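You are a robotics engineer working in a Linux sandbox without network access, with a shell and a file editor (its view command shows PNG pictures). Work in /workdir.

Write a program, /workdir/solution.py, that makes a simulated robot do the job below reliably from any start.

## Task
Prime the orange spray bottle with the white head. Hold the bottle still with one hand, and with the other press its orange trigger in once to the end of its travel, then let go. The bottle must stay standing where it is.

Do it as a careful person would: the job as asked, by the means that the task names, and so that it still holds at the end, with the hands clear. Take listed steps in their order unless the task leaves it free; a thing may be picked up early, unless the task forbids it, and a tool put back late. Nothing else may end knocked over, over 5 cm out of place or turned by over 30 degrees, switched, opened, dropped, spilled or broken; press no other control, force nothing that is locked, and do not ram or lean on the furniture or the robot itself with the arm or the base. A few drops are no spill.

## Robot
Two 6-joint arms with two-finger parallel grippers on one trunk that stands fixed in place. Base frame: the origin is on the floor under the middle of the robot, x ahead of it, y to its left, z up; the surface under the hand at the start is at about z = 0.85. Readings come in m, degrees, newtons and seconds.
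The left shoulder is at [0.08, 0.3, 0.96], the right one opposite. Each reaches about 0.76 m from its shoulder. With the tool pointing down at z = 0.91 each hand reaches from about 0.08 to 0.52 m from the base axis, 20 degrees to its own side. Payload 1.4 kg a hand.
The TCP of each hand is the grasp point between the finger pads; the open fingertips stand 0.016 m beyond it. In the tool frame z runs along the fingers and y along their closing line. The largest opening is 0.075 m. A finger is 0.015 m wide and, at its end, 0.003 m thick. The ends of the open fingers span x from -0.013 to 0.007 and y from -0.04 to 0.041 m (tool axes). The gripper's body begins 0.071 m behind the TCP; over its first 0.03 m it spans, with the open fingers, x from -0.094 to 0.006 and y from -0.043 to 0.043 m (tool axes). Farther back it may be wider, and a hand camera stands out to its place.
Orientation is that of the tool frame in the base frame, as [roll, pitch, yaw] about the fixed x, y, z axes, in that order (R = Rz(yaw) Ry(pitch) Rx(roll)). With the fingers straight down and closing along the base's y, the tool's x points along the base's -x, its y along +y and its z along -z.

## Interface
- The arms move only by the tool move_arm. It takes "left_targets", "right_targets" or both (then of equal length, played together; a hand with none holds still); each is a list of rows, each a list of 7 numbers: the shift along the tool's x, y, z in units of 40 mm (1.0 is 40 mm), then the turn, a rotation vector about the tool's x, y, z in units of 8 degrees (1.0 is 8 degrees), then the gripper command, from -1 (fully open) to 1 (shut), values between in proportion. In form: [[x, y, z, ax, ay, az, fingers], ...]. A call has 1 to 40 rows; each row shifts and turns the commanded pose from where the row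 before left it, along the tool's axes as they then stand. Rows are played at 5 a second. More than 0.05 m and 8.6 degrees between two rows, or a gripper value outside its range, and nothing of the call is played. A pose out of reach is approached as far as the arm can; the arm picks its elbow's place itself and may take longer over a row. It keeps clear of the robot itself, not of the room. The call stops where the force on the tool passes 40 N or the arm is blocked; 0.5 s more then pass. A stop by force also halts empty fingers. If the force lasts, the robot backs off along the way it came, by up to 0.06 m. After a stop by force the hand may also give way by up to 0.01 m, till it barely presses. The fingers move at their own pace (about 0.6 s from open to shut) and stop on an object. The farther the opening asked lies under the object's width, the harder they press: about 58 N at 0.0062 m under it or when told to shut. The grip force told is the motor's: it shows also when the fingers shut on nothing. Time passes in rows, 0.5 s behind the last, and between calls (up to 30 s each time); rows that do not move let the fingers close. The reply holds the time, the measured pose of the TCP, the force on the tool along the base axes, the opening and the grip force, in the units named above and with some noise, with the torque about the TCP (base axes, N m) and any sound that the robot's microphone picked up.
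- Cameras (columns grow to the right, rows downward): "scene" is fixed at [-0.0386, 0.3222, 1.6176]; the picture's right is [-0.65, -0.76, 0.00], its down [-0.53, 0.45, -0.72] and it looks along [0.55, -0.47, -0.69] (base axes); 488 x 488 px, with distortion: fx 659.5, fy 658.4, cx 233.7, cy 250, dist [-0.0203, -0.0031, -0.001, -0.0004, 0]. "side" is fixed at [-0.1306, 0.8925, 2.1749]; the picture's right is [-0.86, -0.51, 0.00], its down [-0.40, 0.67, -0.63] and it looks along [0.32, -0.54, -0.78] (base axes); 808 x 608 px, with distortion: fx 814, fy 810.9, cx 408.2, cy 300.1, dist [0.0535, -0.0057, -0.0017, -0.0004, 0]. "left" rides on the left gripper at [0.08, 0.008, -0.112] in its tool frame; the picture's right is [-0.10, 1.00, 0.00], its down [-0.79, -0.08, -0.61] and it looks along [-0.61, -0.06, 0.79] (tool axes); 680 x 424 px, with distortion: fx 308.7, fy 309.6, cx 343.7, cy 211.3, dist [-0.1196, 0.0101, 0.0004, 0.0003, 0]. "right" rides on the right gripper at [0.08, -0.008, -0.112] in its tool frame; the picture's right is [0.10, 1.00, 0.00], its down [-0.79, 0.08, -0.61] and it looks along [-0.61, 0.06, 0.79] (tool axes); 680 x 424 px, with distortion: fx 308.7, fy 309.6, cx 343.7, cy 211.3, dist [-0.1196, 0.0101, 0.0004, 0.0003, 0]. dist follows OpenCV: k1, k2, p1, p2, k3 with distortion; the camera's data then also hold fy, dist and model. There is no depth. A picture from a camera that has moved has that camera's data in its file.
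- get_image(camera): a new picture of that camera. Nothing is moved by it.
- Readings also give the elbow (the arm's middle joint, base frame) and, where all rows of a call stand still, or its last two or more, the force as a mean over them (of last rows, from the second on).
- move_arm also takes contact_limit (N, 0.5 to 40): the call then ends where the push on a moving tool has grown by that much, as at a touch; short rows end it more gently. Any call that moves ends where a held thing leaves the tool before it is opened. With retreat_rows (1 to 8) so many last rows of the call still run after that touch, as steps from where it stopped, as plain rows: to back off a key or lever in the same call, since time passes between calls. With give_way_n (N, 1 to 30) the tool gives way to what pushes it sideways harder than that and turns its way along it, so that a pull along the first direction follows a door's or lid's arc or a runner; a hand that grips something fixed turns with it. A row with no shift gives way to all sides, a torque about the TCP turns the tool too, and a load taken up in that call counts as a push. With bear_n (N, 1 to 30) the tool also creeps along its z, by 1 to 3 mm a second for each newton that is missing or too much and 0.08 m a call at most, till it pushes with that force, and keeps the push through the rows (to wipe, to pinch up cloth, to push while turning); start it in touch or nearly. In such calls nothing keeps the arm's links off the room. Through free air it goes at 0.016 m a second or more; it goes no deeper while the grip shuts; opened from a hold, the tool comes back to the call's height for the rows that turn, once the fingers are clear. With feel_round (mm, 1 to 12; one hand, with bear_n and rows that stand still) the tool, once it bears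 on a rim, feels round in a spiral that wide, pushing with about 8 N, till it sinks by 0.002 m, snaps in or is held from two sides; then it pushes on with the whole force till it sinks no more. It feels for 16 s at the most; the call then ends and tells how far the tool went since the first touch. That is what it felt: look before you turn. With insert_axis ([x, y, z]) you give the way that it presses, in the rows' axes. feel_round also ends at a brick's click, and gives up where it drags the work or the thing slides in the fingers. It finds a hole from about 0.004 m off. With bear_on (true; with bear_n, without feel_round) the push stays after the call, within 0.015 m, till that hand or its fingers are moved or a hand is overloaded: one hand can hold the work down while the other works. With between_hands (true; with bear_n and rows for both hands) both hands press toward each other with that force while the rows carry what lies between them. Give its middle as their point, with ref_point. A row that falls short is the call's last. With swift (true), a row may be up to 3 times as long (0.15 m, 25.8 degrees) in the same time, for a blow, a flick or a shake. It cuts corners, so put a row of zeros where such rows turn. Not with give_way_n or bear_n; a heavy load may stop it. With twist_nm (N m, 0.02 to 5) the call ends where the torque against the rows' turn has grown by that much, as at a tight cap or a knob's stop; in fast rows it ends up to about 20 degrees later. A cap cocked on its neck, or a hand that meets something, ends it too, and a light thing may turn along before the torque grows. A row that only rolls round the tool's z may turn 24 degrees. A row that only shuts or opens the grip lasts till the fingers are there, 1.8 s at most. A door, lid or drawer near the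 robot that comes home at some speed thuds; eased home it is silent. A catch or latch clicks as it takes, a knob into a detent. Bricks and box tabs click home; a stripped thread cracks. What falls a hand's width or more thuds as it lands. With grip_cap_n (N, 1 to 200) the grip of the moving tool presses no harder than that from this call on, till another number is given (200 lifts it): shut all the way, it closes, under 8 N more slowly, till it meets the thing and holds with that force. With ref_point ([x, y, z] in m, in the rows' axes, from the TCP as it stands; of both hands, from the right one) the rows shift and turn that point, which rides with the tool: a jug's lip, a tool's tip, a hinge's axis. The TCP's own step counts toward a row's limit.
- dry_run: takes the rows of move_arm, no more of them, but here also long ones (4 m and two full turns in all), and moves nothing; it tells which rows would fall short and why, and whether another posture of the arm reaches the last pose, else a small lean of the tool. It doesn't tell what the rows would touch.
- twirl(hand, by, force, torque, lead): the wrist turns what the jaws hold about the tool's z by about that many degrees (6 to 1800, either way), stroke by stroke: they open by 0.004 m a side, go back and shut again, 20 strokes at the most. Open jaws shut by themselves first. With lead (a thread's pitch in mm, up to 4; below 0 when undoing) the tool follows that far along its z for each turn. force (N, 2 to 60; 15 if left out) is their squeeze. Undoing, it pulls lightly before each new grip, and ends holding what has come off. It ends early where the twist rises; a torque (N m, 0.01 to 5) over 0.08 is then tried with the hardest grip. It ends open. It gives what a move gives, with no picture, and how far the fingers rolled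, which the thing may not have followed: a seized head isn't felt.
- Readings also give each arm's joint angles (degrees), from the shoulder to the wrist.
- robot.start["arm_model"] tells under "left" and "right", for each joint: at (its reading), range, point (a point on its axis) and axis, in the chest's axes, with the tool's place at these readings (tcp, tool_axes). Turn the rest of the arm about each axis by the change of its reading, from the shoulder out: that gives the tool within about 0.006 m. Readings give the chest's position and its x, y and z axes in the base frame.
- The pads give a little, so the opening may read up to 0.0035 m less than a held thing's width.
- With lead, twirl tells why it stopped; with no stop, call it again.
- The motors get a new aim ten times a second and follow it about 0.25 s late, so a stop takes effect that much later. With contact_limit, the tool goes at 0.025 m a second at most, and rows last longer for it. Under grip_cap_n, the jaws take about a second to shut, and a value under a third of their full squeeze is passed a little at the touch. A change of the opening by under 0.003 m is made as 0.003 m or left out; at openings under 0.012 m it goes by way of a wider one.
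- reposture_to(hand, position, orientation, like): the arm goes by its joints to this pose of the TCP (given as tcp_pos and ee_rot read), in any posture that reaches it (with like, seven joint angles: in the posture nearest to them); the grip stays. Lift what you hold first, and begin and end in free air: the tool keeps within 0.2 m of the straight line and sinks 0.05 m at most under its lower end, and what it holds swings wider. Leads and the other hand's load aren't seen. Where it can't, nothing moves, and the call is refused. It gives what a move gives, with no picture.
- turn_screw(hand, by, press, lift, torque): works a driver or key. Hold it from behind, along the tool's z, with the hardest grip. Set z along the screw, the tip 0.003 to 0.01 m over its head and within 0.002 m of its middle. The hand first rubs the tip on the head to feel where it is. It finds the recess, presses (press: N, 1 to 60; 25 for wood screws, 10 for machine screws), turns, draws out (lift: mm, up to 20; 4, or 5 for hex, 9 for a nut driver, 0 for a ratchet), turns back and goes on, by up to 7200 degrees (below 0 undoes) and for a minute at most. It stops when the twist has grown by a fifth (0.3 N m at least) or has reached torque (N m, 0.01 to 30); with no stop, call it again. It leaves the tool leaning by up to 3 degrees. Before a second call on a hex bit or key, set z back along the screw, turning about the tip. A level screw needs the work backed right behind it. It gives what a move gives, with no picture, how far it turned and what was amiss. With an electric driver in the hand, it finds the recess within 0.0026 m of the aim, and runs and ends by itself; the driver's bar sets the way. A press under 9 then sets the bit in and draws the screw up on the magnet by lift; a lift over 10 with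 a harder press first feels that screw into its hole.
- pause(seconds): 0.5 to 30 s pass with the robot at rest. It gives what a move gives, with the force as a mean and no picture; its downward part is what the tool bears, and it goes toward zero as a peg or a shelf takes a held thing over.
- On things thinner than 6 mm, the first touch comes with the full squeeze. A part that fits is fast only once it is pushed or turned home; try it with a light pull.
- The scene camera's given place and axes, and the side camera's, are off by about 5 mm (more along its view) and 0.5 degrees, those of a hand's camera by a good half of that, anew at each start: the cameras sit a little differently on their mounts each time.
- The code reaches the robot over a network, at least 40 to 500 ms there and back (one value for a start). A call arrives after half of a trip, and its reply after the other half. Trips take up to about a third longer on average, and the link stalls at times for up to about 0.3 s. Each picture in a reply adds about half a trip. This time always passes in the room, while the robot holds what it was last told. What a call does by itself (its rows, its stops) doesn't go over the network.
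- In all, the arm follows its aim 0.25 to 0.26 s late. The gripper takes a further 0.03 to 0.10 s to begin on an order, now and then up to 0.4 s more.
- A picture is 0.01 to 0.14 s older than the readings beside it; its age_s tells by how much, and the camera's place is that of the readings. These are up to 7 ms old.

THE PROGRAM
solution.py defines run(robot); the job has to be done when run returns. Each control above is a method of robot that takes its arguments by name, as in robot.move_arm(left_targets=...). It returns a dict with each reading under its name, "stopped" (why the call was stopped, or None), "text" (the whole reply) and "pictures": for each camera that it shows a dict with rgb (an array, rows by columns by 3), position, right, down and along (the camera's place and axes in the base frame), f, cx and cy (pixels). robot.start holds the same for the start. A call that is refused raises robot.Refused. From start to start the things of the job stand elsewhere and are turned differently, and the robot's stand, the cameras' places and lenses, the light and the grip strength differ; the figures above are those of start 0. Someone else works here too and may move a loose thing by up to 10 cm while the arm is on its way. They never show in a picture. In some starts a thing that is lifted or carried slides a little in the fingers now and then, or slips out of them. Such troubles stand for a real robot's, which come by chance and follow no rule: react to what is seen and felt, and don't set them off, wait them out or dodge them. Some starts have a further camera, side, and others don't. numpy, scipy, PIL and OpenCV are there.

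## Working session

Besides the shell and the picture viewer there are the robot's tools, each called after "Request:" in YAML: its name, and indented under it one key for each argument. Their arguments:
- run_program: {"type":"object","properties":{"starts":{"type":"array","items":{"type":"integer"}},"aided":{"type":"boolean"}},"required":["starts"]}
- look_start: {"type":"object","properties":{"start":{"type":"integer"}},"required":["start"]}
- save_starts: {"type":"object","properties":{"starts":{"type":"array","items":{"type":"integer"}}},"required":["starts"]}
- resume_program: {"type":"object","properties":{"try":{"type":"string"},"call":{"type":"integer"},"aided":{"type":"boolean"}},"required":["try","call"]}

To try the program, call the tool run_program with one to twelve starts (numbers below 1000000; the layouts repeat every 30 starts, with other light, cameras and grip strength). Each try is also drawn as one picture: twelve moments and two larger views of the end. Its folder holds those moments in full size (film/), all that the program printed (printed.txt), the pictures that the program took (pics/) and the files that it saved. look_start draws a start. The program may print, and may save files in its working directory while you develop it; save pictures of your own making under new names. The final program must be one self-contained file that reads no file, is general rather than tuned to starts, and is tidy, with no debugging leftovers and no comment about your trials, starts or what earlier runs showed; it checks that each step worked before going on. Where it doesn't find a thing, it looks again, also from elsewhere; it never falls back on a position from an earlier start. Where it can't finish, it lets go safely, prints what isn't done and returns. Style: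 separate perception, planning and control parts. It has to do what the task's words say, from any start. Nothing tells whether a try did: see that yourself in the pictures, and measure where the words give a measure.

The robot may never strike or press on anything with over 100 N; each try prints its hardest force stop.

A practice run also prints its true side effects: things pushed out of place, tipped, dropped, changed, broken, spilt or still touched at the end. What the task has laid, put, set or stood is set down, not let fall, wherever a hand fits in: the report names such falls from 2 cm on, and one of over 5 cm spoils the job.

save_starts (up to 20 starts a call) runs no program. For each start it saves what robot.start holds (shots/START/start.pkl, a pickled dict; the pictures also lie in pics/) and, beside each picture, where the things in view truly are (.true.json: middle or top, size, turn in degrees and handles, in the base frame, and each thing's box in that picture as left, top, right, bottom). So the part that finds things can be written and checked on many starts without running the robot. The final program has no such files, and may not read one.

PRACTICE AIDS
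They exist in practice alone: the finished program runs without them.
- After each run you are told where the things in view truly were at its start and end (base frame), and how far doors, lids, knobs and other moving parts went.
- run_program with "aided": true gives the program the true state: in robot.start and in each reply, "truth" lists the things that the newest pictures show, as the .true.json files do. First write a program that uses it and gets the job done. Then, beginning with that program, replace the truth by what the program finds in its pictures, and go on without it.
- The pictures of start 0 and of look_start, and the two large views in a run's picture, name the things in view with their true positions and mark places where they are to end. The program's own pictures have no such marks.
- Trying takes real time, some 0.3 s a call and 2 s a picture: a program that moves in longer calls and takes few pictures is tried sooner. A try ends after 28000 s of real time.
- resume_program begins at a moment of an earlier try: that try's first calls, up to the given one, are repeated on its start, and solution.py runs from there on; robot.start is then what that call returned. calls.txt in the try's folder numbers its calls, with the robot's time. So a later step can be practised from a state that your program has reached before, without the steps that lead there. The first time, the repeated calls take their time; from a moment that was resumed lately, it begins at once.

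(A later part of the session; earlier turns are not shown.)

```bash
cd /workdir; ls -la . dev runs; cat dev/p1_base.py dev/p2_shapes.py dev/p3_models.py
```

```text
.:
total 36
drwxr-xr-x  7 agent agent 4096 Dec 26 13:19 .
drwxr-xr-x 22 root  root  4096 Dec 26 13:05 ..
drwxr-xr-x  2 agent agent 4096 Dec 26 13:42 dev
drwxr-xr-x  2 agent agent 4096 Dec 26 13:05 pics
drwxr-xr-x  6 agent agent 4096 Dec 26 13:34 runs
drwxr-xr-x 42 agent agent 4096 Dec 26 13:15 shots
-rw-r--r--  1 agent agent 6837 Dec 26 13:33 solution.py
drwxr-xr-x  3 agent agent 4096 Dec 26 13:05 start0

dev:
total 24708
drwxr-xr-x 2 agent agent     4096 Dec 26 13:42 .
drwxr-xr-x 7 agent agent     4096 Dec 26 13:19 ..
-rw-r--r-- 1 agent agent     1672 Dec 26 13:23 cam.py
-rw-r--r-- 1 agent agent     1551 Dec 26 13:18 collect1.py
-rw-r--r-- 1 agent agent     2967 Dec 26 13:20 collect2.py
-rw-r--r-- 1 agent agent     1533 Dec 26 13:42 cover.py
-rw-r--r-- 1 agent agent     1092 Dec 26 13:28 exp3.py
-rw-r--r-- 1 agent agent     1799 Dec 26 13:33 exp4.py
-rw-r--r-- 1 agent agent     2210 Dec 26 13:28 exp_base.py
-rw-r--r-- 1 agent agent     4824 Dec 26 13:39 fit0.py
-rw-r--r-- 1 agent agent     2828 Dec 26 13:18 kin.py
-rw-r--r-- 1 agent agent  2650353 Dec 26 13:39 m1.png
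-rw-r--r-- 1 agent agent  1424549 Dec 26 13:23 m2.png
-rw-r--r-- 1 agent agent      837 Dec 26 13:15 montage.py
-rw-r--r-- 1 agent agent     2449 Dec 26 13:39 p1_base.py
-rw-r--r-- 1 agent agent     3800 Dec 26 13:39 p2_shapes.py
-rw-r--r-- 1 agent agent     2425 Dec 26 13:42 p3_models.py
-rw-r--r-- 1 agent agent    11133 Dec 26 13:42 p5_plan.py
-rw-r--r-- 1 agent agent     1630 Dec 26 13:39 shape_par.py
-rw-r--r-- 1 agent agent   332600 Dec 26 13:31 st2.pkl
-rw-r--r-- 1 agent agent     5066 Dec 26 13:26 study.py
-rw-r--r-- 1 agent agent     2505 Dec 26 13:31 study2.py
-rw-r--r-- 1 agent agent     1133 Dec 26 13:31 study3.py
-rw-r--r-- 1 agent agent 20779311 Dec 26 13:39 views0.pkl

runs:
total 24
drwxr-xr-x 6 agent agent 4096 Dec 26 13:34 .
drwxr-xr-x 7 agent agent 4096 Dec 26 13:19 ..
drwxr-xr-x 4 agent agent 4096 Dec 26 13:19 003_start0
drwxr-xr-x 4 agent agent 4096 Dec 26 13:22 004_start0
drwxr-xr-x 4 agent agent 4096 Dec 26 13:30 005_start0
drwxr-xr-x 4 agent agent 4096 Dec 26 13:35 006_start0
"""Prime a trigger spray bottle: one hand holds its head, the other squeezes the trigger.

The squeezing hand closes one finger on the trigger and the other on the back of the
collar, as a person's hand does, so that the stroke does not push the bottle over.

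Parts: geometry, shapes, perception, planning, control, job.
Lengths are in metres and angles in degrees, except that shapes are written in millimetres.
"""
from dataclasses import dataclass
from functools import lru_cache
from itertools import product

import cv2
import numpy as np
from scipy.optimize import least_squares
from scipy.spatial import ConvexHull, cKDTree
from scipy.spatial.transform import Rotation

MM = 1e-3
BENCH_Z = 0.85
HANDS = ("left", "right")
UP = np.array([0.0, 0.0, 1.0])


# ---------------------------------------------------------------------------- geometry

def pose(axes=np.eye(3), place=(0, 0, 0)):
    """4 x 4 pose(s) from rotation(s) and position(s)."""
    axes, place = np.asarray(axes, float), np.asarray(place, float)
    out = np.zeros(np.broadcast_shapes(axes.shape[:-2], place.shape[:-1]) + (4, 4))
    out[..., :3, :3], out[..., :3, 3], out[..., 3, 3] = axes, place, 1
    return out


def shift(x=0.0, y=0.0, z=0.0):
    return pose(place=(x, y, z))


def inverse(frame):
    return np.linalg.inv(frame)


def carry(frame, points):
    """Points given in a frame (or in each of many frames), seen from its parent."""
    return points @ np.swapaxes(frame[..., :3, :3], -1, -2) + frame[..., None, :3, 3]


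def turn(vector):
    return Rotation.from_rotvec(vector, degrees=True).as_matrix()


def turn_of(axes):
    return Rotation.from_matrix(axes).as_rotvec(degrees=True)


def unit(vectors):
    return vectors / np.maximum(np.linalg.norm(vectors, axis=-1, keepdims=True), 1e-12)


def blend(a, b, share):
    """The pose that lies this share of the way from a to b."""
    axes = turn(share * turn_of(b[:3, :3] @ a[:3, :3].T)) @ a[:3, :3]
    return pose(axes, a[:3, 3] + share * (b[:3, 3] - a[:3, 3]))


def apart(a, b):
    """Distance and angle between two poses."""
    return np.linalg.norm(a[:3, 3] - b[:3, 3]), np.linalg.norm(turn_of(a[:3, :3] @ b[:3, :3].T))


def tool_axes(heading, pitch, roll):
    """Fingers toward a heading and pitched down; at roll 0 the camera hangs below them."""
    level = np.array([[0, 0, 1], [0, 1, 0], [-1, 0, 0]])
    return turn([0, 0, heading]) @ turn([0, pitch, 0]) @ level @ turn([0, 0, roll])


# ------------------------------------------------------------------------------ shapes

ORANGE, YELLOW, WHITE, DARK = range(4)


def subdivide(grid, axis, step, closed=False):
    """Insert grid lines along one axis until neighbours lie within a step of each other."""
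    grid = np.moveaxis(grid, axis, 0)
    ends = np.roll(grid, -1, 0) if closed else grid[1:]
    lines = []
    for a, b in zip(grid, ends):
        count = max(1, int(np.ceil(np.linalg.norm(b - a, axis=-1).max() / step)))
        lines += [a + (b - a) * i / count for i in range(count)]
    return np.moveaxis(np.array(lines if closed else lines + [grid[-1]]), 0, axis)


class Part:
    """A closed surface lofted through rings of corners (mm)."""

    def __init__(self, colour, rings, breaks=(), step=4.0):
        """breaks: the rings at which the part divides into nearly convex pieces."""
        rings = np.array(rings, float)
        self.colour = colour
        bounds = [0, *breaks, len(rings) - 1]
        self.pieces = [np.unique(ConvexHull(rings[a:b + 1].reshape(-1, 3) * MM).equations.round(6), axis=0)
                       for a, b in zip(bounds, bounds[1:])]
        caps = [np.broadcast_to(ring.mean(0), (1,) + ring.shape) for ring in rings[[0, -1]]]
        grid = np.concatenate([caps[0], rings, caps[1]])
        grid = subdivide(subdivide(grid, 0, step), 1, step, closed=True) * MM
        beside = np.roll(grid, -1, 1)
        faces = np.cross(beside[1:] - grid[:-1], grid[1:] - beside[:-1])
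        centres = (grid[1:] + grid[:-1] + beside[1:] + beside[:-1]) / 4
        faces = unit(faces * np.sign((faces * centres).sum()))
        self.skin, self.normals = centres.reshape(-1, 3), faces.reshape(-1, 3)

        def both(lengthwise, around):
            return np.vstack([lengthwise.reshape(-1, 3), around.reshape(-1, 3)])

        self.edges = both((grid[1:] + grid[:-1]) / 2, ((grid + beside) / 2)[1:-1])
        self.edge_faces = both(faces, faces[1:]), both(np.roll(faces, 1, 1), faces[:-1])
        self.points = thinned(grid.reshape(-1, 3), 0.6 * step * MM)

    def outline(self, eye):
        """Edge points on the silhouette as seen from an eye, with their outward normals."""
        first, second = self.edge_faces
        a, b = ((first * (self.edges - eye)).sum(1), (second * (self.edges - eye)).sum(1))
        on = a * b < 0
        return self.edges[on], unit(abs(b[on, None]) * first[on] + abs(a[on, None]) * second[on])

    def hides(self, points, eye, swell=0.0):
        """Which points lie behind or inside this part, grown by swell, as seen from an eye."""
        hidden = np.zeros(len(points), bool)
        for planes in self.pieces:
            outside = planes[:, :3] @ eye + planes[:, 3] - swell
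            rate = (points - eye) @ planes[:, :3].T + 1e-12
            crossing = -outside / rate
            enter = np.where(rate < 0, crossing, 0).max(1)
            hidden |= enter < np.where(rate > 0, crossing, 1).min(1).clip(max=1)
        return hidden


def thinned(points, cell):
    return points[np.unique(np.round(points / cell), axis=0, return_index=True)[1]]


def oval(z, long, short=None, squareness=2.0, corners=32):
    angle = np.arange(corners) * 2 * np.pi / corners
    c, s = np.cos(angle), np.sin(angle)
    reach = (abs(c) ** squareness + abs(s) ** squareness) ** (-1 / squareness)
    return np.c_[long * reach * c, (short or long) * reach * s, np.full(corners, z)]


def slice_across(x, low, high, half, bevel):
    """An upright bevelled rectangle at x."""
    side = [(half - bevel, low), (half, low + bevel), (half, high - bevel), (half - bevel, high)]
    return [(x, y, z) for y, z in side + [(-y, z) for y, z in side[::-1]]]


def rectangle(z, xs, ys):
    return [(xs[0], ys[0], z), (xs[1], ys[0], z), (xs[1], ys[1], z), (xs[0], ys[1], z)]


# The bottle's frame: origin in the middle of its foot, x toward the nozzle, z up.
TRIGGER_PIVOT = np.array([35.5, 0.0, 203.0])
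TRIGGER_TRAVEL = 20.0
HEAD_WIDTH = 0.024
NECK = np.array([0.0, 0.0, 0.17])


@lru_cache(None)
def trigger_shape(angle):
    rings = np.array([rectangle(z, xs, (-6, 6)) for z, xs in
                      ((201, (32, 41)), (174, (38.5, 47)), (154, (38, 44.5)))])
    return Part(YELLOW, (rings - TRIGGER_PIVOT) @ turn([0, angle, 0]).T + TRIGGER_PIVOT, (1,), step=3.0)


BOTTLE = {
    "body": Part(ORANGE, [oval(*ring) for ring in (
        (0, 37, 23, 2.6), (4, 40, 26, 2.6), (70, 40, 26, 2.6), (80, 39.5, 25.7, 2.6), (90, 36.5, 24, 2.5),
        (100, 32, 21.5, 2.4), (115, 24, 18, 2.2), (130, 16.5, 15), (140, 13.5, 13.3), (150, 13), (165, 13))], (7,)),
    "collar": Part(YELLOW, [oval(162, 16), oval(180, 16)]),
    "stem": Part(YELLOW, [oval(179, 10.5), oval(195, 10.5)]),
    "head": Part(WHITE, [slice_across(*cut) for cut in (
        (-40, 185, 188, 10.5, 1), (-35, 183, 206, 12, 2), (-28, 187, 219, 12, 2), (-20, 191, 223.5, 12, 2),
        (-13, 192.5, 225, 12, 2), (10, 193, 225, 12, 2), (44, 203.4, 225, 12, 2), (46, 205, 223.5, 10.5, 2))], (4,)),
    "nozzle": Part(YELLOW, [slice_across(x, 204, 221, 8, 1) for x in (45, 59)]),
    "trigger": trigger_shape(0.0),
}
BOTTLE_POINTS = np.vstack([part.points for part in BOTTLE.values()])
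BOTTLE_TREE = cKDTree(BOTTLE_POINTS)

# The hand, in its tool frame. A finger is a wedge with one straight edge, on the camera's side.
OPEN = 0.075
FINGER_CUTS = ((16, -4, 3), (-12, -30, 8), (-35, -54, 17), (-55, -92, 25), (-68, -94, 25))  # z, back, thickness
FINGER_EDGE = 6
PALM = [
    Part(DARK, [rectangle(z, (-94, 6), (-43, 43)) for z in (-63, -101)], step=6.0),
    Part(DARK, [oval(z, 29, corners=12) + [-44, 0, 0] for z in (-101, -190)], step=8.0),
    Part(DARK, [rectangle(z, (-20, 80), (-14, 14)) for z in (-115, -135)], step=8.0),
]
CAMERA_CASE = Part(DARK, [rectangle(z, (72, 102), (-20, 20)) for z in (-106, -138)], step=8.0)


@lru_cache(None)
def finger_shapes(opening):
    half = opening / MM / 2
    return [Part(DARK, [rectangle(z, (back, FINGER_EDGE), (side * half, side * (half + thick)))
                        for z, back, thick in FINGER_CUTS], (1, 2)) for side in (1, -1)]


@lru_cache(None)
def hand_tree(opening):
    return cKDTree(np.vstack([part.points for part in finger_shapes(opening) + PALM + [CAMERA_CASE]]))
```

```bash
cd /workdir; cat dev/p5_plan.py dev/cover.py
```

```text
# ---------------------------------------------------------------------------- planning

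class Arm:
    """Kinematics and rough bulk of one arm: a turning base, three pitch joints, wrist yaw and roll."""

    JOINTS = [0, 1, 3, 4, 5, 6]
    LINK_RADIUS, HAND_RADIUS = 0.045, 0.008
    HAND_POINTS = thinned(hand_tree(OPEN).data, 0.03)

    def __init__(self, start, hand):
        model = start["arm_model"][hand]
        chest = pose(np.array(start["chest axes"]).T, start["chest position"])
        at = np.array(model["at"])[self.JOINTS]
        base, shoulder, elbow, bend, on_yaw, on_roll = carry(chest, np.array(model["point"])[self.JOINTS])
        axes = np.array(model["axis"])[self.JOINTS] @ chest[:3, :3].T
        tool = chest @ pose(np.array(model["tool_axes"]).T, model["tcp"])
        wrist = on_roll + axes[5] * (axes[5] @ (on_yaw - on_roll))
        self.limits = np.array(model["range"])[self.JOINTS]
        self.base = np.r_[base[:2], shoulder[2]]
        self.offset = np.linalg.norm(shoulder - self.base)
        self.lengths = np.linalg.norm([elbow - shoulder, bend - elbow, wrist - bend], axis=1)
        self.wrist = carry(inverse(tool), wrist[None])[0] * [1, 0, 1]
        self.signs, self.zero = np.ones(6), np.zeros(6)
        self.signs[[0, 4, 5]] = np.sign([axes[0, 2], axes[4] @ np.cross(wrist - bend, axes[3]), axes[5] @ tool[:3, 2]])
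        self.zero = at - self.joints(tool)[0]

    def joints(self, tools):
        """Joint angles for tool poses, and the degrees that remain to the nearest limit of each pose."""
        axes = tools[..., :3, :3]
        x, z = axes[..., 0], axes[..., 2]
        wrist = tools[..., :3, 3] + axes @ self.wrist - self.base
        swing = np.arctan2(wrist[..., 1], wrist[..., 0])
        out = np.stack([np.cos(swing), np.sin(swing), 0 * swing], -1)
        lean = np.arctan2((z * out).sum(-1), z[..., 2]) % (2 * np.pi)
        yaw = np.arcsin((z * np.cross(UP, out)).sum(-1).clip(-1, 1))
        upper, fore, last = self.lengths
        far = np.hypot(wrist[..., 0], wrist[..., 1]) - self.offset - last * np.sin(lean)
        high = wrist[..., 2] - last * np.cos(lean)
        span = np.hypot(far, high)
        elbow = np.arccos(((span ** 2 - upper ** 2 - fore ** 2) / (2 * upper * fore)).clip(-1, 1))
        shoulder = np.arctan2(far, high) - np.arctan2(fore * np.sin(elbow), upper + fore * np.cos(elbow))
        unrolled = out * np.cos(lean)[..., None] - UP * np.sin(lean)[..., None]
        roll = np.arctan2((np.cross(unrolled, x) * z).sum(-1), (unrolled * x).sum(-1))
        q = np.degrees(np.stack([swing, shoulder, elbow, lean - shoulder - elbow, yaw, roll], -1))
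        q = q * self.signs + self.zero
        room = np.minimum(q - self.limits[:, 0], self.limits[:, 1] - q).min(-1)
        return q, np.minimum(room, (upper + fore - span) / (2 * MM))

    def posture(self, q):
        """Tool poses for joint angles, with the chain of shoulder, elbow, bend, wrist and wrist motor."""
        swing, shoulder, elbow, bend, yaw, roll = np.moveaxis(np.radians((q - self.zero) * self.signs)[..., None], -2, 0)
        out = np.concatenate([np.cos(swing), np.sin(swing), 0 * swing], -1)
        chain = [self.base + self.offset * out]
        for length, lean in zip(self.lengths, np.cumsum([shoulder, elbow, bend], 0)):
            link = out * np.sin(lean) + UP * np.cos(lean)
            chain.append(chain[-1] + length * link)
        unrolled = out * np.cos(lean) - UP * np.sin(lean)
        z = link * np.cos(yaw) + np.cross(UP, out) * np.sin(yaw)
        x = unrolled * np.cos(roll) + np.cross(z, unrolled) * np.sin(roll)
        axes = np.stack([x, np.cross(z, x), z], -1)
        return pose(axes, chain[-1] - axes @ self.wrist), chain + [chain[-1] - 0.055 * unrolled]

    def spheres(self, q):
        """Centres and radii of spheres that cover the arm and its open hand."""
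        tools, (shoulder, elbow, bend, wrist, motor) = self.posture(q)
        links = [shoulder + (elbow - shoulder) * s for s in (0.5, 0.75)]
        links += [elbow + (bend - elbow) * s for s in np.linspace(0, 1, 6)] + [wrist, motor]
        centres = np.concatenate([np.stack(links, -2), carry(tools, self.HAND_POINTS)], -2)
        return centres, np.r_[[self.LINK_RADIUS] * len(links), [self.HAND_RADIUS] * len(self.HAND_POINTS)]

    def clearances(self, q, bottle, other):
        """Room left to the bottle, the bench, the robot's stand and the other arm's spheres."""
        centres, radii = self.spheres(q)
        to_bottle = COARSE_BOTTLE.query(carry(inverse(bottle), centres))[0] - radii
        height = centres[..., 2] - radii - BENCH_Z
        to_stand = np.maximum(centres[..., 0] - radii - self.base[0] - 0.1, centres[..., 2] - radii - self.base[2] + 0.03)
        to_other = np.full(centres.shape[:-1], np.inf)
        for radius in np.unique(other[1]):
            near = cKDTree(other[0][other[1] == radius]).query(centres)[0]
            to_other = np.minimum(to_other, near - radius - radii)
        return np.stack([d.min(-1) for d in (to_bottle, height, to_stand[..., 2:], to_other)], -1)


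COARSE_BOTTLE = cKDTree(thinned(BOTTLE_POINTS, 0.008))


def risk(margin, scale):
    """A cost that is 1 at no margin, fades with more and bars less."""
    return np.where(margin < 0, np.inf, np.exp(-np.maximum(margin, 0) / scale))


@dataclass(eq=False)
class Grasp:
    tool: np.ndarray    # the tool's pose in the bottle's frame
    lead_in: float      # length of the straight way in, along the fingers
    cost: float

    @property
    def ready(self):
        return self.tool @ shift(z=-self.lead_in)


def beyond_finger(points):
    """How far points (x, z in tool axes) lie outside the outline of a finger's face."""
    (tip, tip_back, _), _, (waist, waist_back, _) = FINGER_CUTS[:3]
    slope = unit(np.array([waist - tip, tip_back - waist_back]))
    x, z = points[..., 0] / MM, points[..., 1] / MM
    return MM * np.maximum(np.maximum(z - tip, x - FINGER_EDGE), slope[0] * (x - tip_back) + slope[1] * (z - tip))


def squeeze_grasp(axes):
    """Place a hand of this orientation with one finger before the trigger and one behind the collar."""
    def seen(parts, low=0.0, high=1.0):
        points = np.vstack([part.points for part in parts])
        return (points[(points[:, 2] > low) & (points[:, 2] < high)] - NECK) @ axes

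    ahead = np.sign(axes[0, 1])
    axes = axes * [1, ahead, 1]
    neck = seen([BOTTLE["body"], BOTTLE["collar"]], 0.146)
    rest, pressed = (seen([trigger_shape(angle)], 0.0, 0.178) for angle in (0.0, TRIGGER_TRAVEL))
    back, front = neck[:, 1].min(), rest[:, 1].max()
    bearings = [neck[neck[:, 1] < back + 3.5 * MM], rest[rest[:, 2] < np.inf], pressed]
    bearings[1] = rest[rest[:, 1] > front - 3.5 * MM]
    others = np.vstack([seen([BOTTLE["head"], BOTTLE["nozzle"]]), seen([BOTTLE["body"]], 0.09, 0.135)])
    others = others[(others[:, 1] < back + 4 * MM) | (others[:, 1] > pressed[:, 1].max() - 6 * MM)]
    shifts = np.array(list(product(np.arange(-30, 31, 2), np.arange(-24, 17, 2)))) * MM

    def outside(points):
        return beyond_finger(thinned(points[:, ::2], 2 * MM) - shifts[:, None]).min(1)

    margins = np.array([outside(others)] + [-outside(points) for points in bearings])
    best = np.exp(-margins / (2 * MM)).sum(0).argmin()
    place = NECK + axes @ [shifts[best, 0], (back + front) / 2, shifts[best, 1]]
    tool = pose(axes * [1, ahead, 1], place)
    skew = np.degrees(np.arccos(axes[0, 1]))
    cost = (risk(margins[:, best].min() - 1.5 * MM, 1.5 * MM) + risk((OPEN - front + back) / 2 - 3 * MM, MM)
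            + risk(lowest(tool) - 0.025, 0.008) + 0.3 * (skew / 35) ** 4)
    return Grasp(tool, 0.045, float(cost))


def lowest(tool):
    return carry(tool, Arm.HAND_POINTS)[:, 2].min()


def hold_grasp(axes, spot):
    """Put the fingertips of a hand of this orientation on a spot of the head's flanks."""
    tool = pose(axes, np.array(spot) * MM) @ shift(z=-8 * MM)
    collar = carry(inverse(tool), BOTTLE["collar"].points)
    spare = min(hand_tree(OPEN).query(carry(inverse(tool), COARSE_BOTTLE.data))[0].min(),
                beyond_finger(collar[:, ::2]).min())
    skew = np.degrees(np.arccos(min(1, abs(axes[1, 1]))))
    return Grasp(tool, 0.02, float(risk(spare - 5 * MM, 3 * MM) + 0.3 * (skew / 8) ** 2))


@lru_cache(None)
def grasp_choices():
    """All workable ways to squeeze and to hold, whatever the arms can reach."""
    leans = [(pitch, 0) for pitch in (-14, -7, 0, 7, 14)] + [(pitch, 180) for pitch in range(0, 51, 10)]
    squeezes = [squeeze_grasp(tool_axes(side * heading, pitch, roll + tilt))
                for side, heading, (pitch, roll), tilt in product((1, -1), range(80, 131, 6), leans, (-12, 0, 12))]
    spots = [(-14, 0, 207), (2, 0, 207), (16, 0, 209), (28, 0, 212)]
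    holds = [hold_grasp(turn([tilt, 0, skew]) @ tool_axes(0, pitch, roll), spot)
             for pitch, roll, spot, (tilt, skew) in product(range(0, 181, 10), (0, 180), spots, ((0, 0), (6, 0), (-6, 0), (0, 6), (0, -6)))]
    return [[grasp for grasp in grasps if np.isfinite(grasp.cost)] for grasps in (squeezes, holds)]


def grasp_costs(arm, bottle, grasps):
    ways = bottle @ np.array([[grasp.tool, grasp.ready] for grasp in grasps])
    return np.array([grasp.cost for grasp in grasps]) + risk(arm.joints(ways)[1].min(1), 4.0)


def crowding(squeeze_tool, hold_tool):
    """The cost of the gap between the open squeezing hand and the shut holding hand."""
    points = carry(inverse(squeeze_tool) @ hold_tool, hand_tree(HEAD_WIDTH).data)
    gap = hand_tree(OPEN).query(points[np.linalg.norm(points, axis=1) < 0.17], distance_upper_bound=0.04)[0].min()
    return float(risk(gap - 6 * MM, 4 * MM))


@dataclass
class Plan:
    squeezer: str
    holder: str
    squeeze: Grasp
    hold: Grasp
    cost: float


def plan_grasps(arms, bottle):
    """The safest pairing of a squeeze by one arm and a hold by the other, or None."""
    squeezes, holds = grasp_choices()
    costs = np.array([grasp_costs(arms[a], bottle, squeezes)[:, None] + grasp_costs(arms[b], bottle, holds)
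                      for a, b in (HANDS, HANDS[::-1])])
    best, bound = None, np.inf
    for index in np.argsort(costs, axis=None)[:4000]:
        side, i, j = np.unravel_index(index, costs.shape)
        if costs[side, i, j] >= bound - 0.005:
            break
        cost = costs[side, i, j] + crowding(squeezes[i].tool, holds[j].tool)
        if cost < bound:
            squeezer, holder = HANDS[side], HANDS[1 - side]
            q_squeeze = arms[squeezer].joints(bottle @ squeezes[i].tool)[0]
            q_hold = arms[holder].joints(bottle @ holds[j].tool)[0]
            if arms_apart(arms[squeezer].spheres(q_squeeze), arms[holder].spheres(q_hold)) > 0.03:
                best, bound = Plan(squeezer, holder, squeezes[i], holds[j], cost), cost
    return best


def arms_apart(first, second):
    """The gap between two arms' spheres, apart from that between their hands."""
    gaps = np.linalg.norm(first[0][:, None] - second[0], axis=-1) - first[1][:, None] - second[1]
    return gaps[np.maximum(first[1][:, None], second[1]) > Arm.HAND_RADIUS].min()


import pickle, json, time, sys
t0=time.time()
for f in('p1_base.py','p2_shapes.py','p3_models.py','p5_plan.py'): exec(open(f).read())
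print('load',time.time()-t0)
s=pickle.load(open('../shots/0/start.pkl','rb'))
arms={h:Arm(s,h) for h in HANDS}
import kin
for h in HANDS:
    q=np.array([20,10,100,30,60,40.]); T=kin.Arm(s,h).fk(q); print(arms[h].joints(T)[0].round(2),apart(arms[h].posture(q)[0],T),arms[h].zero.round(2),arms[h].signs)
t0=time.time(); S,H=grasp_choices(); print(len(S),len(H),time.time()-t0, len(Arm.HAND_POINTS))
def truthB(t):
    R=turn([0,0,t['yaw']+180]); return pose(R,np.r_[t['centre'][:2],.85]-R[:,0]*.0095)
def desc(T):
    z=T[:3,2]; hd=np.degrees(np.arctan2(z[1],z[0])); p=-np.degrees(np.arcsin(z[2])); r=turn_of(tool_axes(hd,p,0).T@T[:3,:3])[2]
    return 'hd%4.0f p%3.0f r%4.0f at %s'%(hd,p,r,(T[:3,3]*1e3).round())
def tell(B):
    t0=time.time(); P=plan_grasps(arms,B)
    if P is None: return 'NONE'
    return '%.2f %-5s | %s c%.2f k%2.0f | %s c%.2f k%2.0f | cr %.2f  %.1fs'%(P.cost,P.squeezer,desc(P.squeeze.tool),P.squeeze.cost,min(arms[P.squeezer].joints(B@np.array([P.squeeze.tool,P.squeeze.ready]))[1]),desc(P.hold.tool),P.hold.cost,min(arms[P.holder].joints(B@np.array([P.hold.tool,P.hold.ready]))[1]),crowding(P.squeeze.tool,P.hold.tool),time.time()-t0)
if __name__=='__main__':
  for i in range(30):
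    t=[t for t in json.load(open(f'../shots/{i}/pics/000_scene.true.json'))['things'] if t['name'].endswith('bottle')][0]
    print(i,t['centre'][:2],(t['yaw']+360)%360-180,tell(truthB(t)))
```

```bash
cd /workdir; cat dev/fit0.py dev/shape_par.py dev/cam.py dev/exp_base.py dev/exp4.py
```

```text
import pickle, json, glob
for f in('p1_base.py','p2_shapes.py','shape_par.py'): exec(open(f).read())
from cam import cam_pose, proj, hstack, vstack
from PIL import Image, ImageDraw
def contour(parts,eye,occ=()):
    X,N,L=[],[],[]
    for k,p in parts.items():
        x,n=p.outline(eye); keep=np.ones(len(x),bool)
        for k2,q in parts.items():
            if k2!=k: keep&=~q.hides(x,eye,.0005)
        for T,q,sw in occ: keep&=~q.hides(carry(T,x),carry(T,eye[None])[0],sw)
        X.append(x[keep]);N.append(n[keep]);L.append(np.full(keep.sum(),p.colour))
    return np.vstack(X),np.vstack(N),np.concatenate(L)
def feat(rgb,s=.6):
    f=cv2.GaussianBlur(rgb.astype(np.float32),(0,0),s)+12; l=np.log(f)
    return np.dstack([.6*np.log(f.mean(2)),1.5*(l[...,0]-l[...,1]),(l[...,1]-l[...,2])])
def fingers(o):
    out=[]
    for s in(1,-1):
        out.append(Part(DARK,[rectangle(z,(top,6),(s*o/2,s*(o/2+t))) for z,top,t in((16,-4,3),(-12,-30,8),(-35,-54,17),(-55,-92,25),(-68,-94,25))],(1,2)))
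    out.append(Part(DARK,[rectangle(z,(-94,6),(-43,43)) for z in(-63,-101)]))
    return out
def match(p,F,B,parts,R,occ=()):
    C=cam_pose(p); eye=(inverse(B)@C)[:3,3]
    X,N,L=contour(parts,eye,occ)
    x=proj(p,carry(B,X)); n=unit(proj(p,carry(B,X+N*1e-4))-x)
    h,w=F.shape[:2]; k=(x[:,0]>4)&(x[:,0]<w-5)&(x[:,1]>4)&(x[:,1]<h-5); X,x,n,L=X[k],x[k],n[k],L[k]
    st=.5; t=np.arange(-R-1,R+1.01,st); tg=n[:,::-1]*[1,-1]
    S=0
    for a in(-2,-1,0,1,2):
        m=(x[:,None]+n[:,None]*t[None,:,None]+a*tg[:,None]).astype(np.float32); S=S+cv2.remap(F,m[...,0],m[...,1],cv2.INTER_LINEAR,borderMode=cv2.BORDER_REPLICATE)/5
    G=np.linalg.norm(S[:,4:]-S[:,:-4],axis=-1); tt=t[2:-2]
    j=(G*np.exp(-.5*(tt/R)**2))[:,1:-1].argmax(1)+1; i=np.arange(len(j)); a,b,c=G[i,j-1],G[i,j],G[i,j+1]
    d=tt[j]+st*np.clip(.5*(a-c)/(a-2*b+c-1e-9),-.5,.5); ok=(b>=a)&(b>=c)
    return X,x+n*d[:,None],n,np.clip(b/.25,0,1)*ok,L,d
def nudge(B,v): return B@shift(z=.17)@pose(turn(v[3:]),v[:3]*MM)@shift(z=-.17)
def refine(p,F,B,parts,Rs,occ=(),sig=np.array([20,20,20,4,4,4.]),B0=None):
    B0=B if B0 is None else B0; v=np.zeros(6)
    for R in Rs:
        X,y,n,w,L,d=match(p,F,nudge(B0,v),parts,R,occ); sc=max(.5,R/4)
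        def res(v):
            r=((proj(p,carry(nudge(B0,v),X))-y)*n).sum(1)/sc
            return np.r_[np.sqrt(w*np.log1p(r*r))*np.sign(r),v/sig]
        v=least_squares(res,v,method='lm',max_nfev=60).x
    return nudge(B0,v),v,(w*(abs(d)<1)).sum()/len(w)
def truthB(t):
    R=turn([0,0,t['yaw']+180]); return pose(R,np.r_[t['centre'][:2],.85]-R[:,0]*.0095)
def overlay(p,B,parts,size=420,occ=(),flip=False):
    eye=(inverse(B)@cam_pose(p))[:3,3]; X,N,L=contour(parts,eye,occ); x=proj(p,carry(B,X))
    h,w=p['rgb'].shape[:2]; x=x[(x[:,0]>0)&(x[:,0]<w)&(x[:,1]>0)&(x[:,1]<h)]
    c=(x.min(0)+x.max(0))/2; hh=(x.max(0)-x.min(0)).max()*.55; o=np.round(c-[hh*.7,hh]); W,H=int(hh*1.4),int(hh*2); s=size/H
    im=Image.fromarray(p['rgb']).crop((o[0],o[1],o[0]+W,o[1]+H)).resize((int(W*s),size),Image.BICUBIC); d=ImageDraw.Draw(im)
    for u,v in (x-o+.5)*s: d.rectangle([u-.5,v-.5,u+.5,v+.5],fill=(0,255,255))
    return im.rotate(180) if flip else im
def multistart(p,F,B,parts,occ,rng):
    C=cam_pose(p); best=None
    for a,b in product(rng,rng):
        B1=pose(place=(C[:3,0]*a+C[:3,1]*b)*MM)@B
        r=refine(p,F,B1,parts,(8,4,2),occ)
        if best is None or r[2]>best[2]: best=r
    return refine(p,F,best[0],parts,(4,2,2,2),occ)
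if __name__=='__main__':
    parts=make(P0); B=truthB({'yaw':-127,'centre':[.475,.043]}); FG=fingers(75)
    views=[]
    for run,names in(('004',('bottle',)),('005',('a','b','c')),('003',('a','b','c')),('006',('h',))):
        last=None; k=0
        for n,c,r in pickle.load(open(f'../runs/{run}_start0/log.pkl','rb')):
            if n=='move': last=r
            if n in names and c in HANDS:
                k+=1
                if run=='006' and k>2: continue
                p=r['pictures'][c]; C=cam_pose(p); sg=1 if c=='left' else -1
                M=pose(Rotation.from_matrix(np.array([[-.1*sg,1,0],[-.79,-.08*sg,-.61],[-.61,-.06*sg,.79]]).T).as_matrix(),[.08,.008*sg,-.112])
                Tool=C@inverse(M); B1=B if c=='left' else shift(z=.015)@B
                occ=[(inverse(Tool)@B1,q,.004) for q in FG]; F=feat(p['rgb'])
                Bf,v,q=multistart(p,F,B1,parts,occ,(-8,0,8))
                occ=[(inverse(Tool)@Bf,q,.004) for q in FG]
                D=inverse(B)@Bf; print(run,c,(carry(D,np.array([[0,0,.17]]))[0]*1e3-[0,0,170]).round(1),turn_of(D[:3,:3]).round(1),round(q,2))
                views.append((p,Bf,occ,q))
    pickle.dump([(p,b,[(T,sw) for T,q,sw in o][0],q) for p,b,o,q in views],open('views0.pkl','wb'))
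    ims=[overlay(p,b,parts,420,o,True) for p,b,o,q in views]
    vstack([hstack(ims[i:i+6]) for i in range(0,18,6)]).save('m1.png')
# parametric bottle for fitting
P0=dict(a0=37,b0=23,a=40,b=26,p=2.6,a70=40,b70=26,a80=39.5,b80=25.7,a90=36.5,b90=24,a100=32,b100=21.5,a115=24,b115=18,a130=16.5,b130=15,a140=13.5,b140=13.3,rn=13,p100=2.4,
 rc=16,c0=162,c1=180,rs=10.5,hw=12,bev=2.,x0=-40,l0=185,h0=188,l1=183,h1=206,l2=187,h2=219,l3=191,h3=223.5,l4=192.5,top=225,l5=193,x6=46,l6=204,top6=225,
 nx=59,nl=204,nh=221,nw=8,tw=6,f0=41,k0=32,f1=47,k1=38.5,z1=174,f2=44.5,k2=38,z2=154)
def make(P,angle=0):
    g=type('o',(),P)
    body=Part(ORANGE,[oval(0,g.a0,g.b0,g.p),oval(4,g.a,g.b,g.p),oval(70,g.a70,g.b70,g.p),oval(80,g.a80,g.b80,g.p),oval(90,g.a90,g.b90,(g.p+g.p100)/2),oval(100,g.a100,g.b100,g.p100),oval(115,g.a115,g.b115,(g.p100+2)/2),oval(130,g.a130,g.b130),oval(140,g.a140,g.b140),oval(150,g.rn),oval(165,g.rn)],(7,))
    collar=Part(YELLOW,[oval(g.c0,g.rc),oval(g.c1,g.rc)])
    stem=Part(YELLOW,[oval(179,g.rs),oval(195,g.rs)])
    head=Part(WHITE,[slice_across(g.x0,g.l0,g.h0,g.hw-1.5,1),slice_across(-35,g.l1,g.h1,g.hw,g.bev),slice_across(-28,g.l2,g.h2,g.hw,g.bev),slice_across(-20,g.l3,g.h3,g.hw,g.bev),slice_across(-13,g.l4,g.top,g.hw,g.bev),slice_across(10,g.l5,g.top,g.hw,g.bev),slice_across(g.x6-2,g.l6-.6,g.top6,g.hw,g.bev),slice_across(g.x6,g.l6+1,g.top6-1.5,g.hw-1.5,g.bev)],(4,))
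    noz=Part(YELLOW,[slice_across(x,g.nl,g.nh,g.nw,1) for x in(45,g.nx)])
    r=np.array([rectangle(z,xs,(-g.tw,g.tw)) for z,xs in((201,(g.k0,g.f0)),(g.z1,(g.k1,g.f1)),(g.z2,(g.k2,g.f2)))])
    pv=np.array([35.5,0,203]); trig=Part(YELLOW,(r-pv)@turn([0,angle,0]).T+pv,(1,),step=3)
    return dict(body=body,collar=collar,stem=stem,head=head,nozzle=noz,trigger=trig)
import numpy as np, cv2, pickle
from kin import *
from PIL import Image, ImageDraw
def cam_pose(p):
    R=np.array([p['right'],p['down'],p['along']]).T
    return pose(Rot.from_matrix(R).as_matrix(),p['position'])
def proj(p,X,C=None):
    C=cam_pose(p) if C is None else C
    Y=(np.asarray(X)-C[:3,3])@C[:3,:3]
    x,y=Y[...,0]/Y[...,2],Y[...,1]/Y[...,2]
    k1,k2,p1,p2,k3=p['dist']; r2=x*x+y*y; g=1+r2*(k1+r2*(k2+r2*k3))
    return np.stack([p['f']*(x*g+2*p1*x*y+p2*(r2+2*x*x))+p['cx'],p['fy']*(y*g+p1*(r2+2*y*y)+2*p2*x*y)+p['cy']],-1)
def rectify(p,o,eu,ev,ur,vr,ppm=4000,C=None,gain=1,gamma=1,grid=.01):
    u=np.arange(ur[0],ur[1],1/ppm); v=np.arange(vr[1],vr[0],-1/ppm)
    X=o+u[None,:,None]*eu+v[:,None,None]*ev
    m=proj(p,X,C).astype(np.float32)
    im=cv2.remap(p['rgb'],m[...,0],m[...,1],cv2.INTER_CUBIC)
    im=Image.fromarray(np.clip(255*(im/255*gain)**gamma,0,255).astype(np.uint8)); d=ImageDraw.Draw(im,'RGBA')
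    for a in np.arange(np.ceil(ur[0]/grid),ur[1]/grid):
        x=(a*grid-ur[0])*ppm; d.line([x,0,x,len(v)],fill=(0,255,255,120 if a%5==0 else 50)); d.text((x+1,1),'%d'%round(a*grid*1e3),fill=(0,0,255))
    for a in np.arange(np.ceil(vr[0]/grid),vr[1]/grid):
        y=(vr[1]-a*grid)*ppm; d.line([0,y,len(u),y],fill=(0,255,255,120 if a%5==0 else 50)); d.text((1,y-10),'%d'%round(a*grid*1e3),fill=(0,0,255))
    return im
def hstack(ims):
    W=Image.new('RGB',(sum(i.width for i in ims),max(i.height for i in ims))); x=0
    for i in ims: W.paste(i,(x,0)); x+=i.width
    return W
def vstack(ims):
    W=Image.new('RGB',(max(i.width for i in ims),sum(i.height for i in ims))); y=0
    for i in ims: W.paste(i,(0,y)); y+=i.height
    return W
import pickle
class Rig:
    def __init__(s, robot):
        s.robot = robot; st = robot.start; s.log = []; s.last = st
        s.arms = {h: Arm(st, h) for h in ('left', 'right')}
        s.cmd = {h: read_pose(st, h) for h in s.arms}
        s.qc = {h: s.arms[h].at.copy() for h in s.arms}
        s.grip = {h: -1 for h in s.arms}
        s.off = {h: np.eye(4) for h in s.arms}
    def err(s, h, T):
        M = read_pose(s.last, h)
        return (T[:3, 3] - M[:3, 3]), Rot.from_matrix(T[:3, :3] @ M[:3, :3].T).as_rotvec()
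    def tell(s, h, T, tag=''):
        e, w = s.err(h, T); r = s.last
        print(tag, h, 'err', np.round(e * 1e3, 1), np.round(np.degrees(w), 1), r['stopped'], 'F', r[h + '_contact_force'], 'open', r[h + '_opening'], r[h + '_finger_force'], 't', r['t'], [l for l in r['text'].split('\n') if 'reach' in l or 'sound' in l or 'hear' in l])
    def play(s, h, P, still=2, **kw):
        rows = rows_between([s.cmd[h]] + P, s.grip[h]) + [[0, 0, 0, 0, 0, 0, s.grip[h]]] * still
        for i in range(0, len(rows), 40):
            s.last = s.robot.move_arm(**{h + '_targets': rows[i:i + 40]}, **kw)
        if P: s.cmd[h] = P[-1]
        s.log.append(('move', h, s.last))
    def go(s, h, T):
        q = s.arms[h].ik(T, s.qc[h])
        n = int(np.abs(q - s.qc[h]).max() / 4) + 2
        s.play(h, [s.arms[h].fk(s.qc[h] + (q - s.qc[h]) * t) for t in np.arange(1, n + 1) / n]); s.qc[h] = q
        s.tell(h, T, 'go')
    def lin(s, h, T, step=.01, **kw):
        s.play(h, line(s.cmd[h], T, step), **kw); s.tell(h, T, 'lin')
    def settle(s, h, T, n=4, g=1.):
        for i in range(n):
            e, w = s.err(h, T)
            C = pose(Rot.from_rotvec(g * w).as_matrix() @ s.cmd[h][:3, :3], s.cmd[h][:3, 3] + g * e)
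            s.play(h, [C], 1); s.tell(h, T, 'settle')
    def snap(s, name, *cams):
        for c in cams:
            r = s.robot.get_image(camera=c); s.log.append((name, c, r))
        tr = r.get('truth', [])
        if isinstance(tr, dict): tr = tr.get('things', tr)
        print('   ', name, [{k: t[k] for k in ('centre', 'yaw', 'tilt', 'now') if k in t} for t in tr if 'degreaser bottle' in t['name']])
    def save(s): pickle.dump(s.log, open('log.pkl', 'wb'))
def run(robot):
    g = Rig(robot)
    Rn = Rot.from_euler('z', 53, degrees=True).as_matrix()
    B = pose(Rn, np.array([.475, .043, .85]) + Rn @ [-.0095, 0, 0])
    for h in g.cmd:
        T = g.cmd[h].copy(); T[2, 3] += .1; g.go(h, T)
    dl = 10
    R = tool_axes(-90 - dl, 0)
    P = B @ pose(R, np.array([np.cos(np.radians(dl)), -np.sin(np.radians(dl)), 0]) * .0155 + R[:, 2] * -.006 + [0, 0, .154])
    H = B @ pose(tool_axes(0, 40), [0, -.002, .212 - .012])
    back = lambda P, d: P @ pose(np.eye(3), [0, 0, -d])
    g.go('right', back(H, .13)); g.snap('h', 'right')
    g.lin('right', back(H, .06)); g.settle('right', back(H, .06), 2, .7); g.snap('h', 'right')
    g.go('left', back(P, .1)); g.snap('a', 'left')
    g.lin('right', H); g.settle('right', H, 2, .7); g.snap('h', 'right', 'left')
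    g.grip['right'] = 1; g.play('right', [], 6, grip_cap_n=30); g.tell('right', H); g.snap('h', 'right', 'left')
    for name, d in (('deeper', [0, 0, .004]), ('up', [-.004, 0, 0]), ('rear', [0, -.004, 0]), ('front', [0, .004, 0])):
        rows = rows_between([g.cmd['left'], P], -1) + [[*(np.array(d) / .04), 0, 0, 0, -1]] * 25
        print(name, robot.dry_run(left_targets=rows)['text'][:700])
    g.lin('left', back(P, .04)); g.settle('left', back(P, .04), 2, .7); g.snap('b', 'left')
    off = inv(back(P, .04)) @ g.cmd['left']
    g.lin('left', P @ off); g.settle('left', P, 2, .7); g.snap('c', 'left', 'side')
    g.grip['left'] = 1
    g.play('left', [], 8, grip_cap_n=30); g.tell('left', P); g.tell('right', H); g.snap('f', 'left', 'side', 'scene')
    g.grip['left'] = -1
    g.play('left', [], 5); g.tell('left', P); g.snap('open', 'left')
    g.lin('left', back(P, .1))
    g.grip['right'] = -1; g.play('right', [], 5); g.lin('right', back(H, .1)); g.snap('end', 'left')
    g.save()
```

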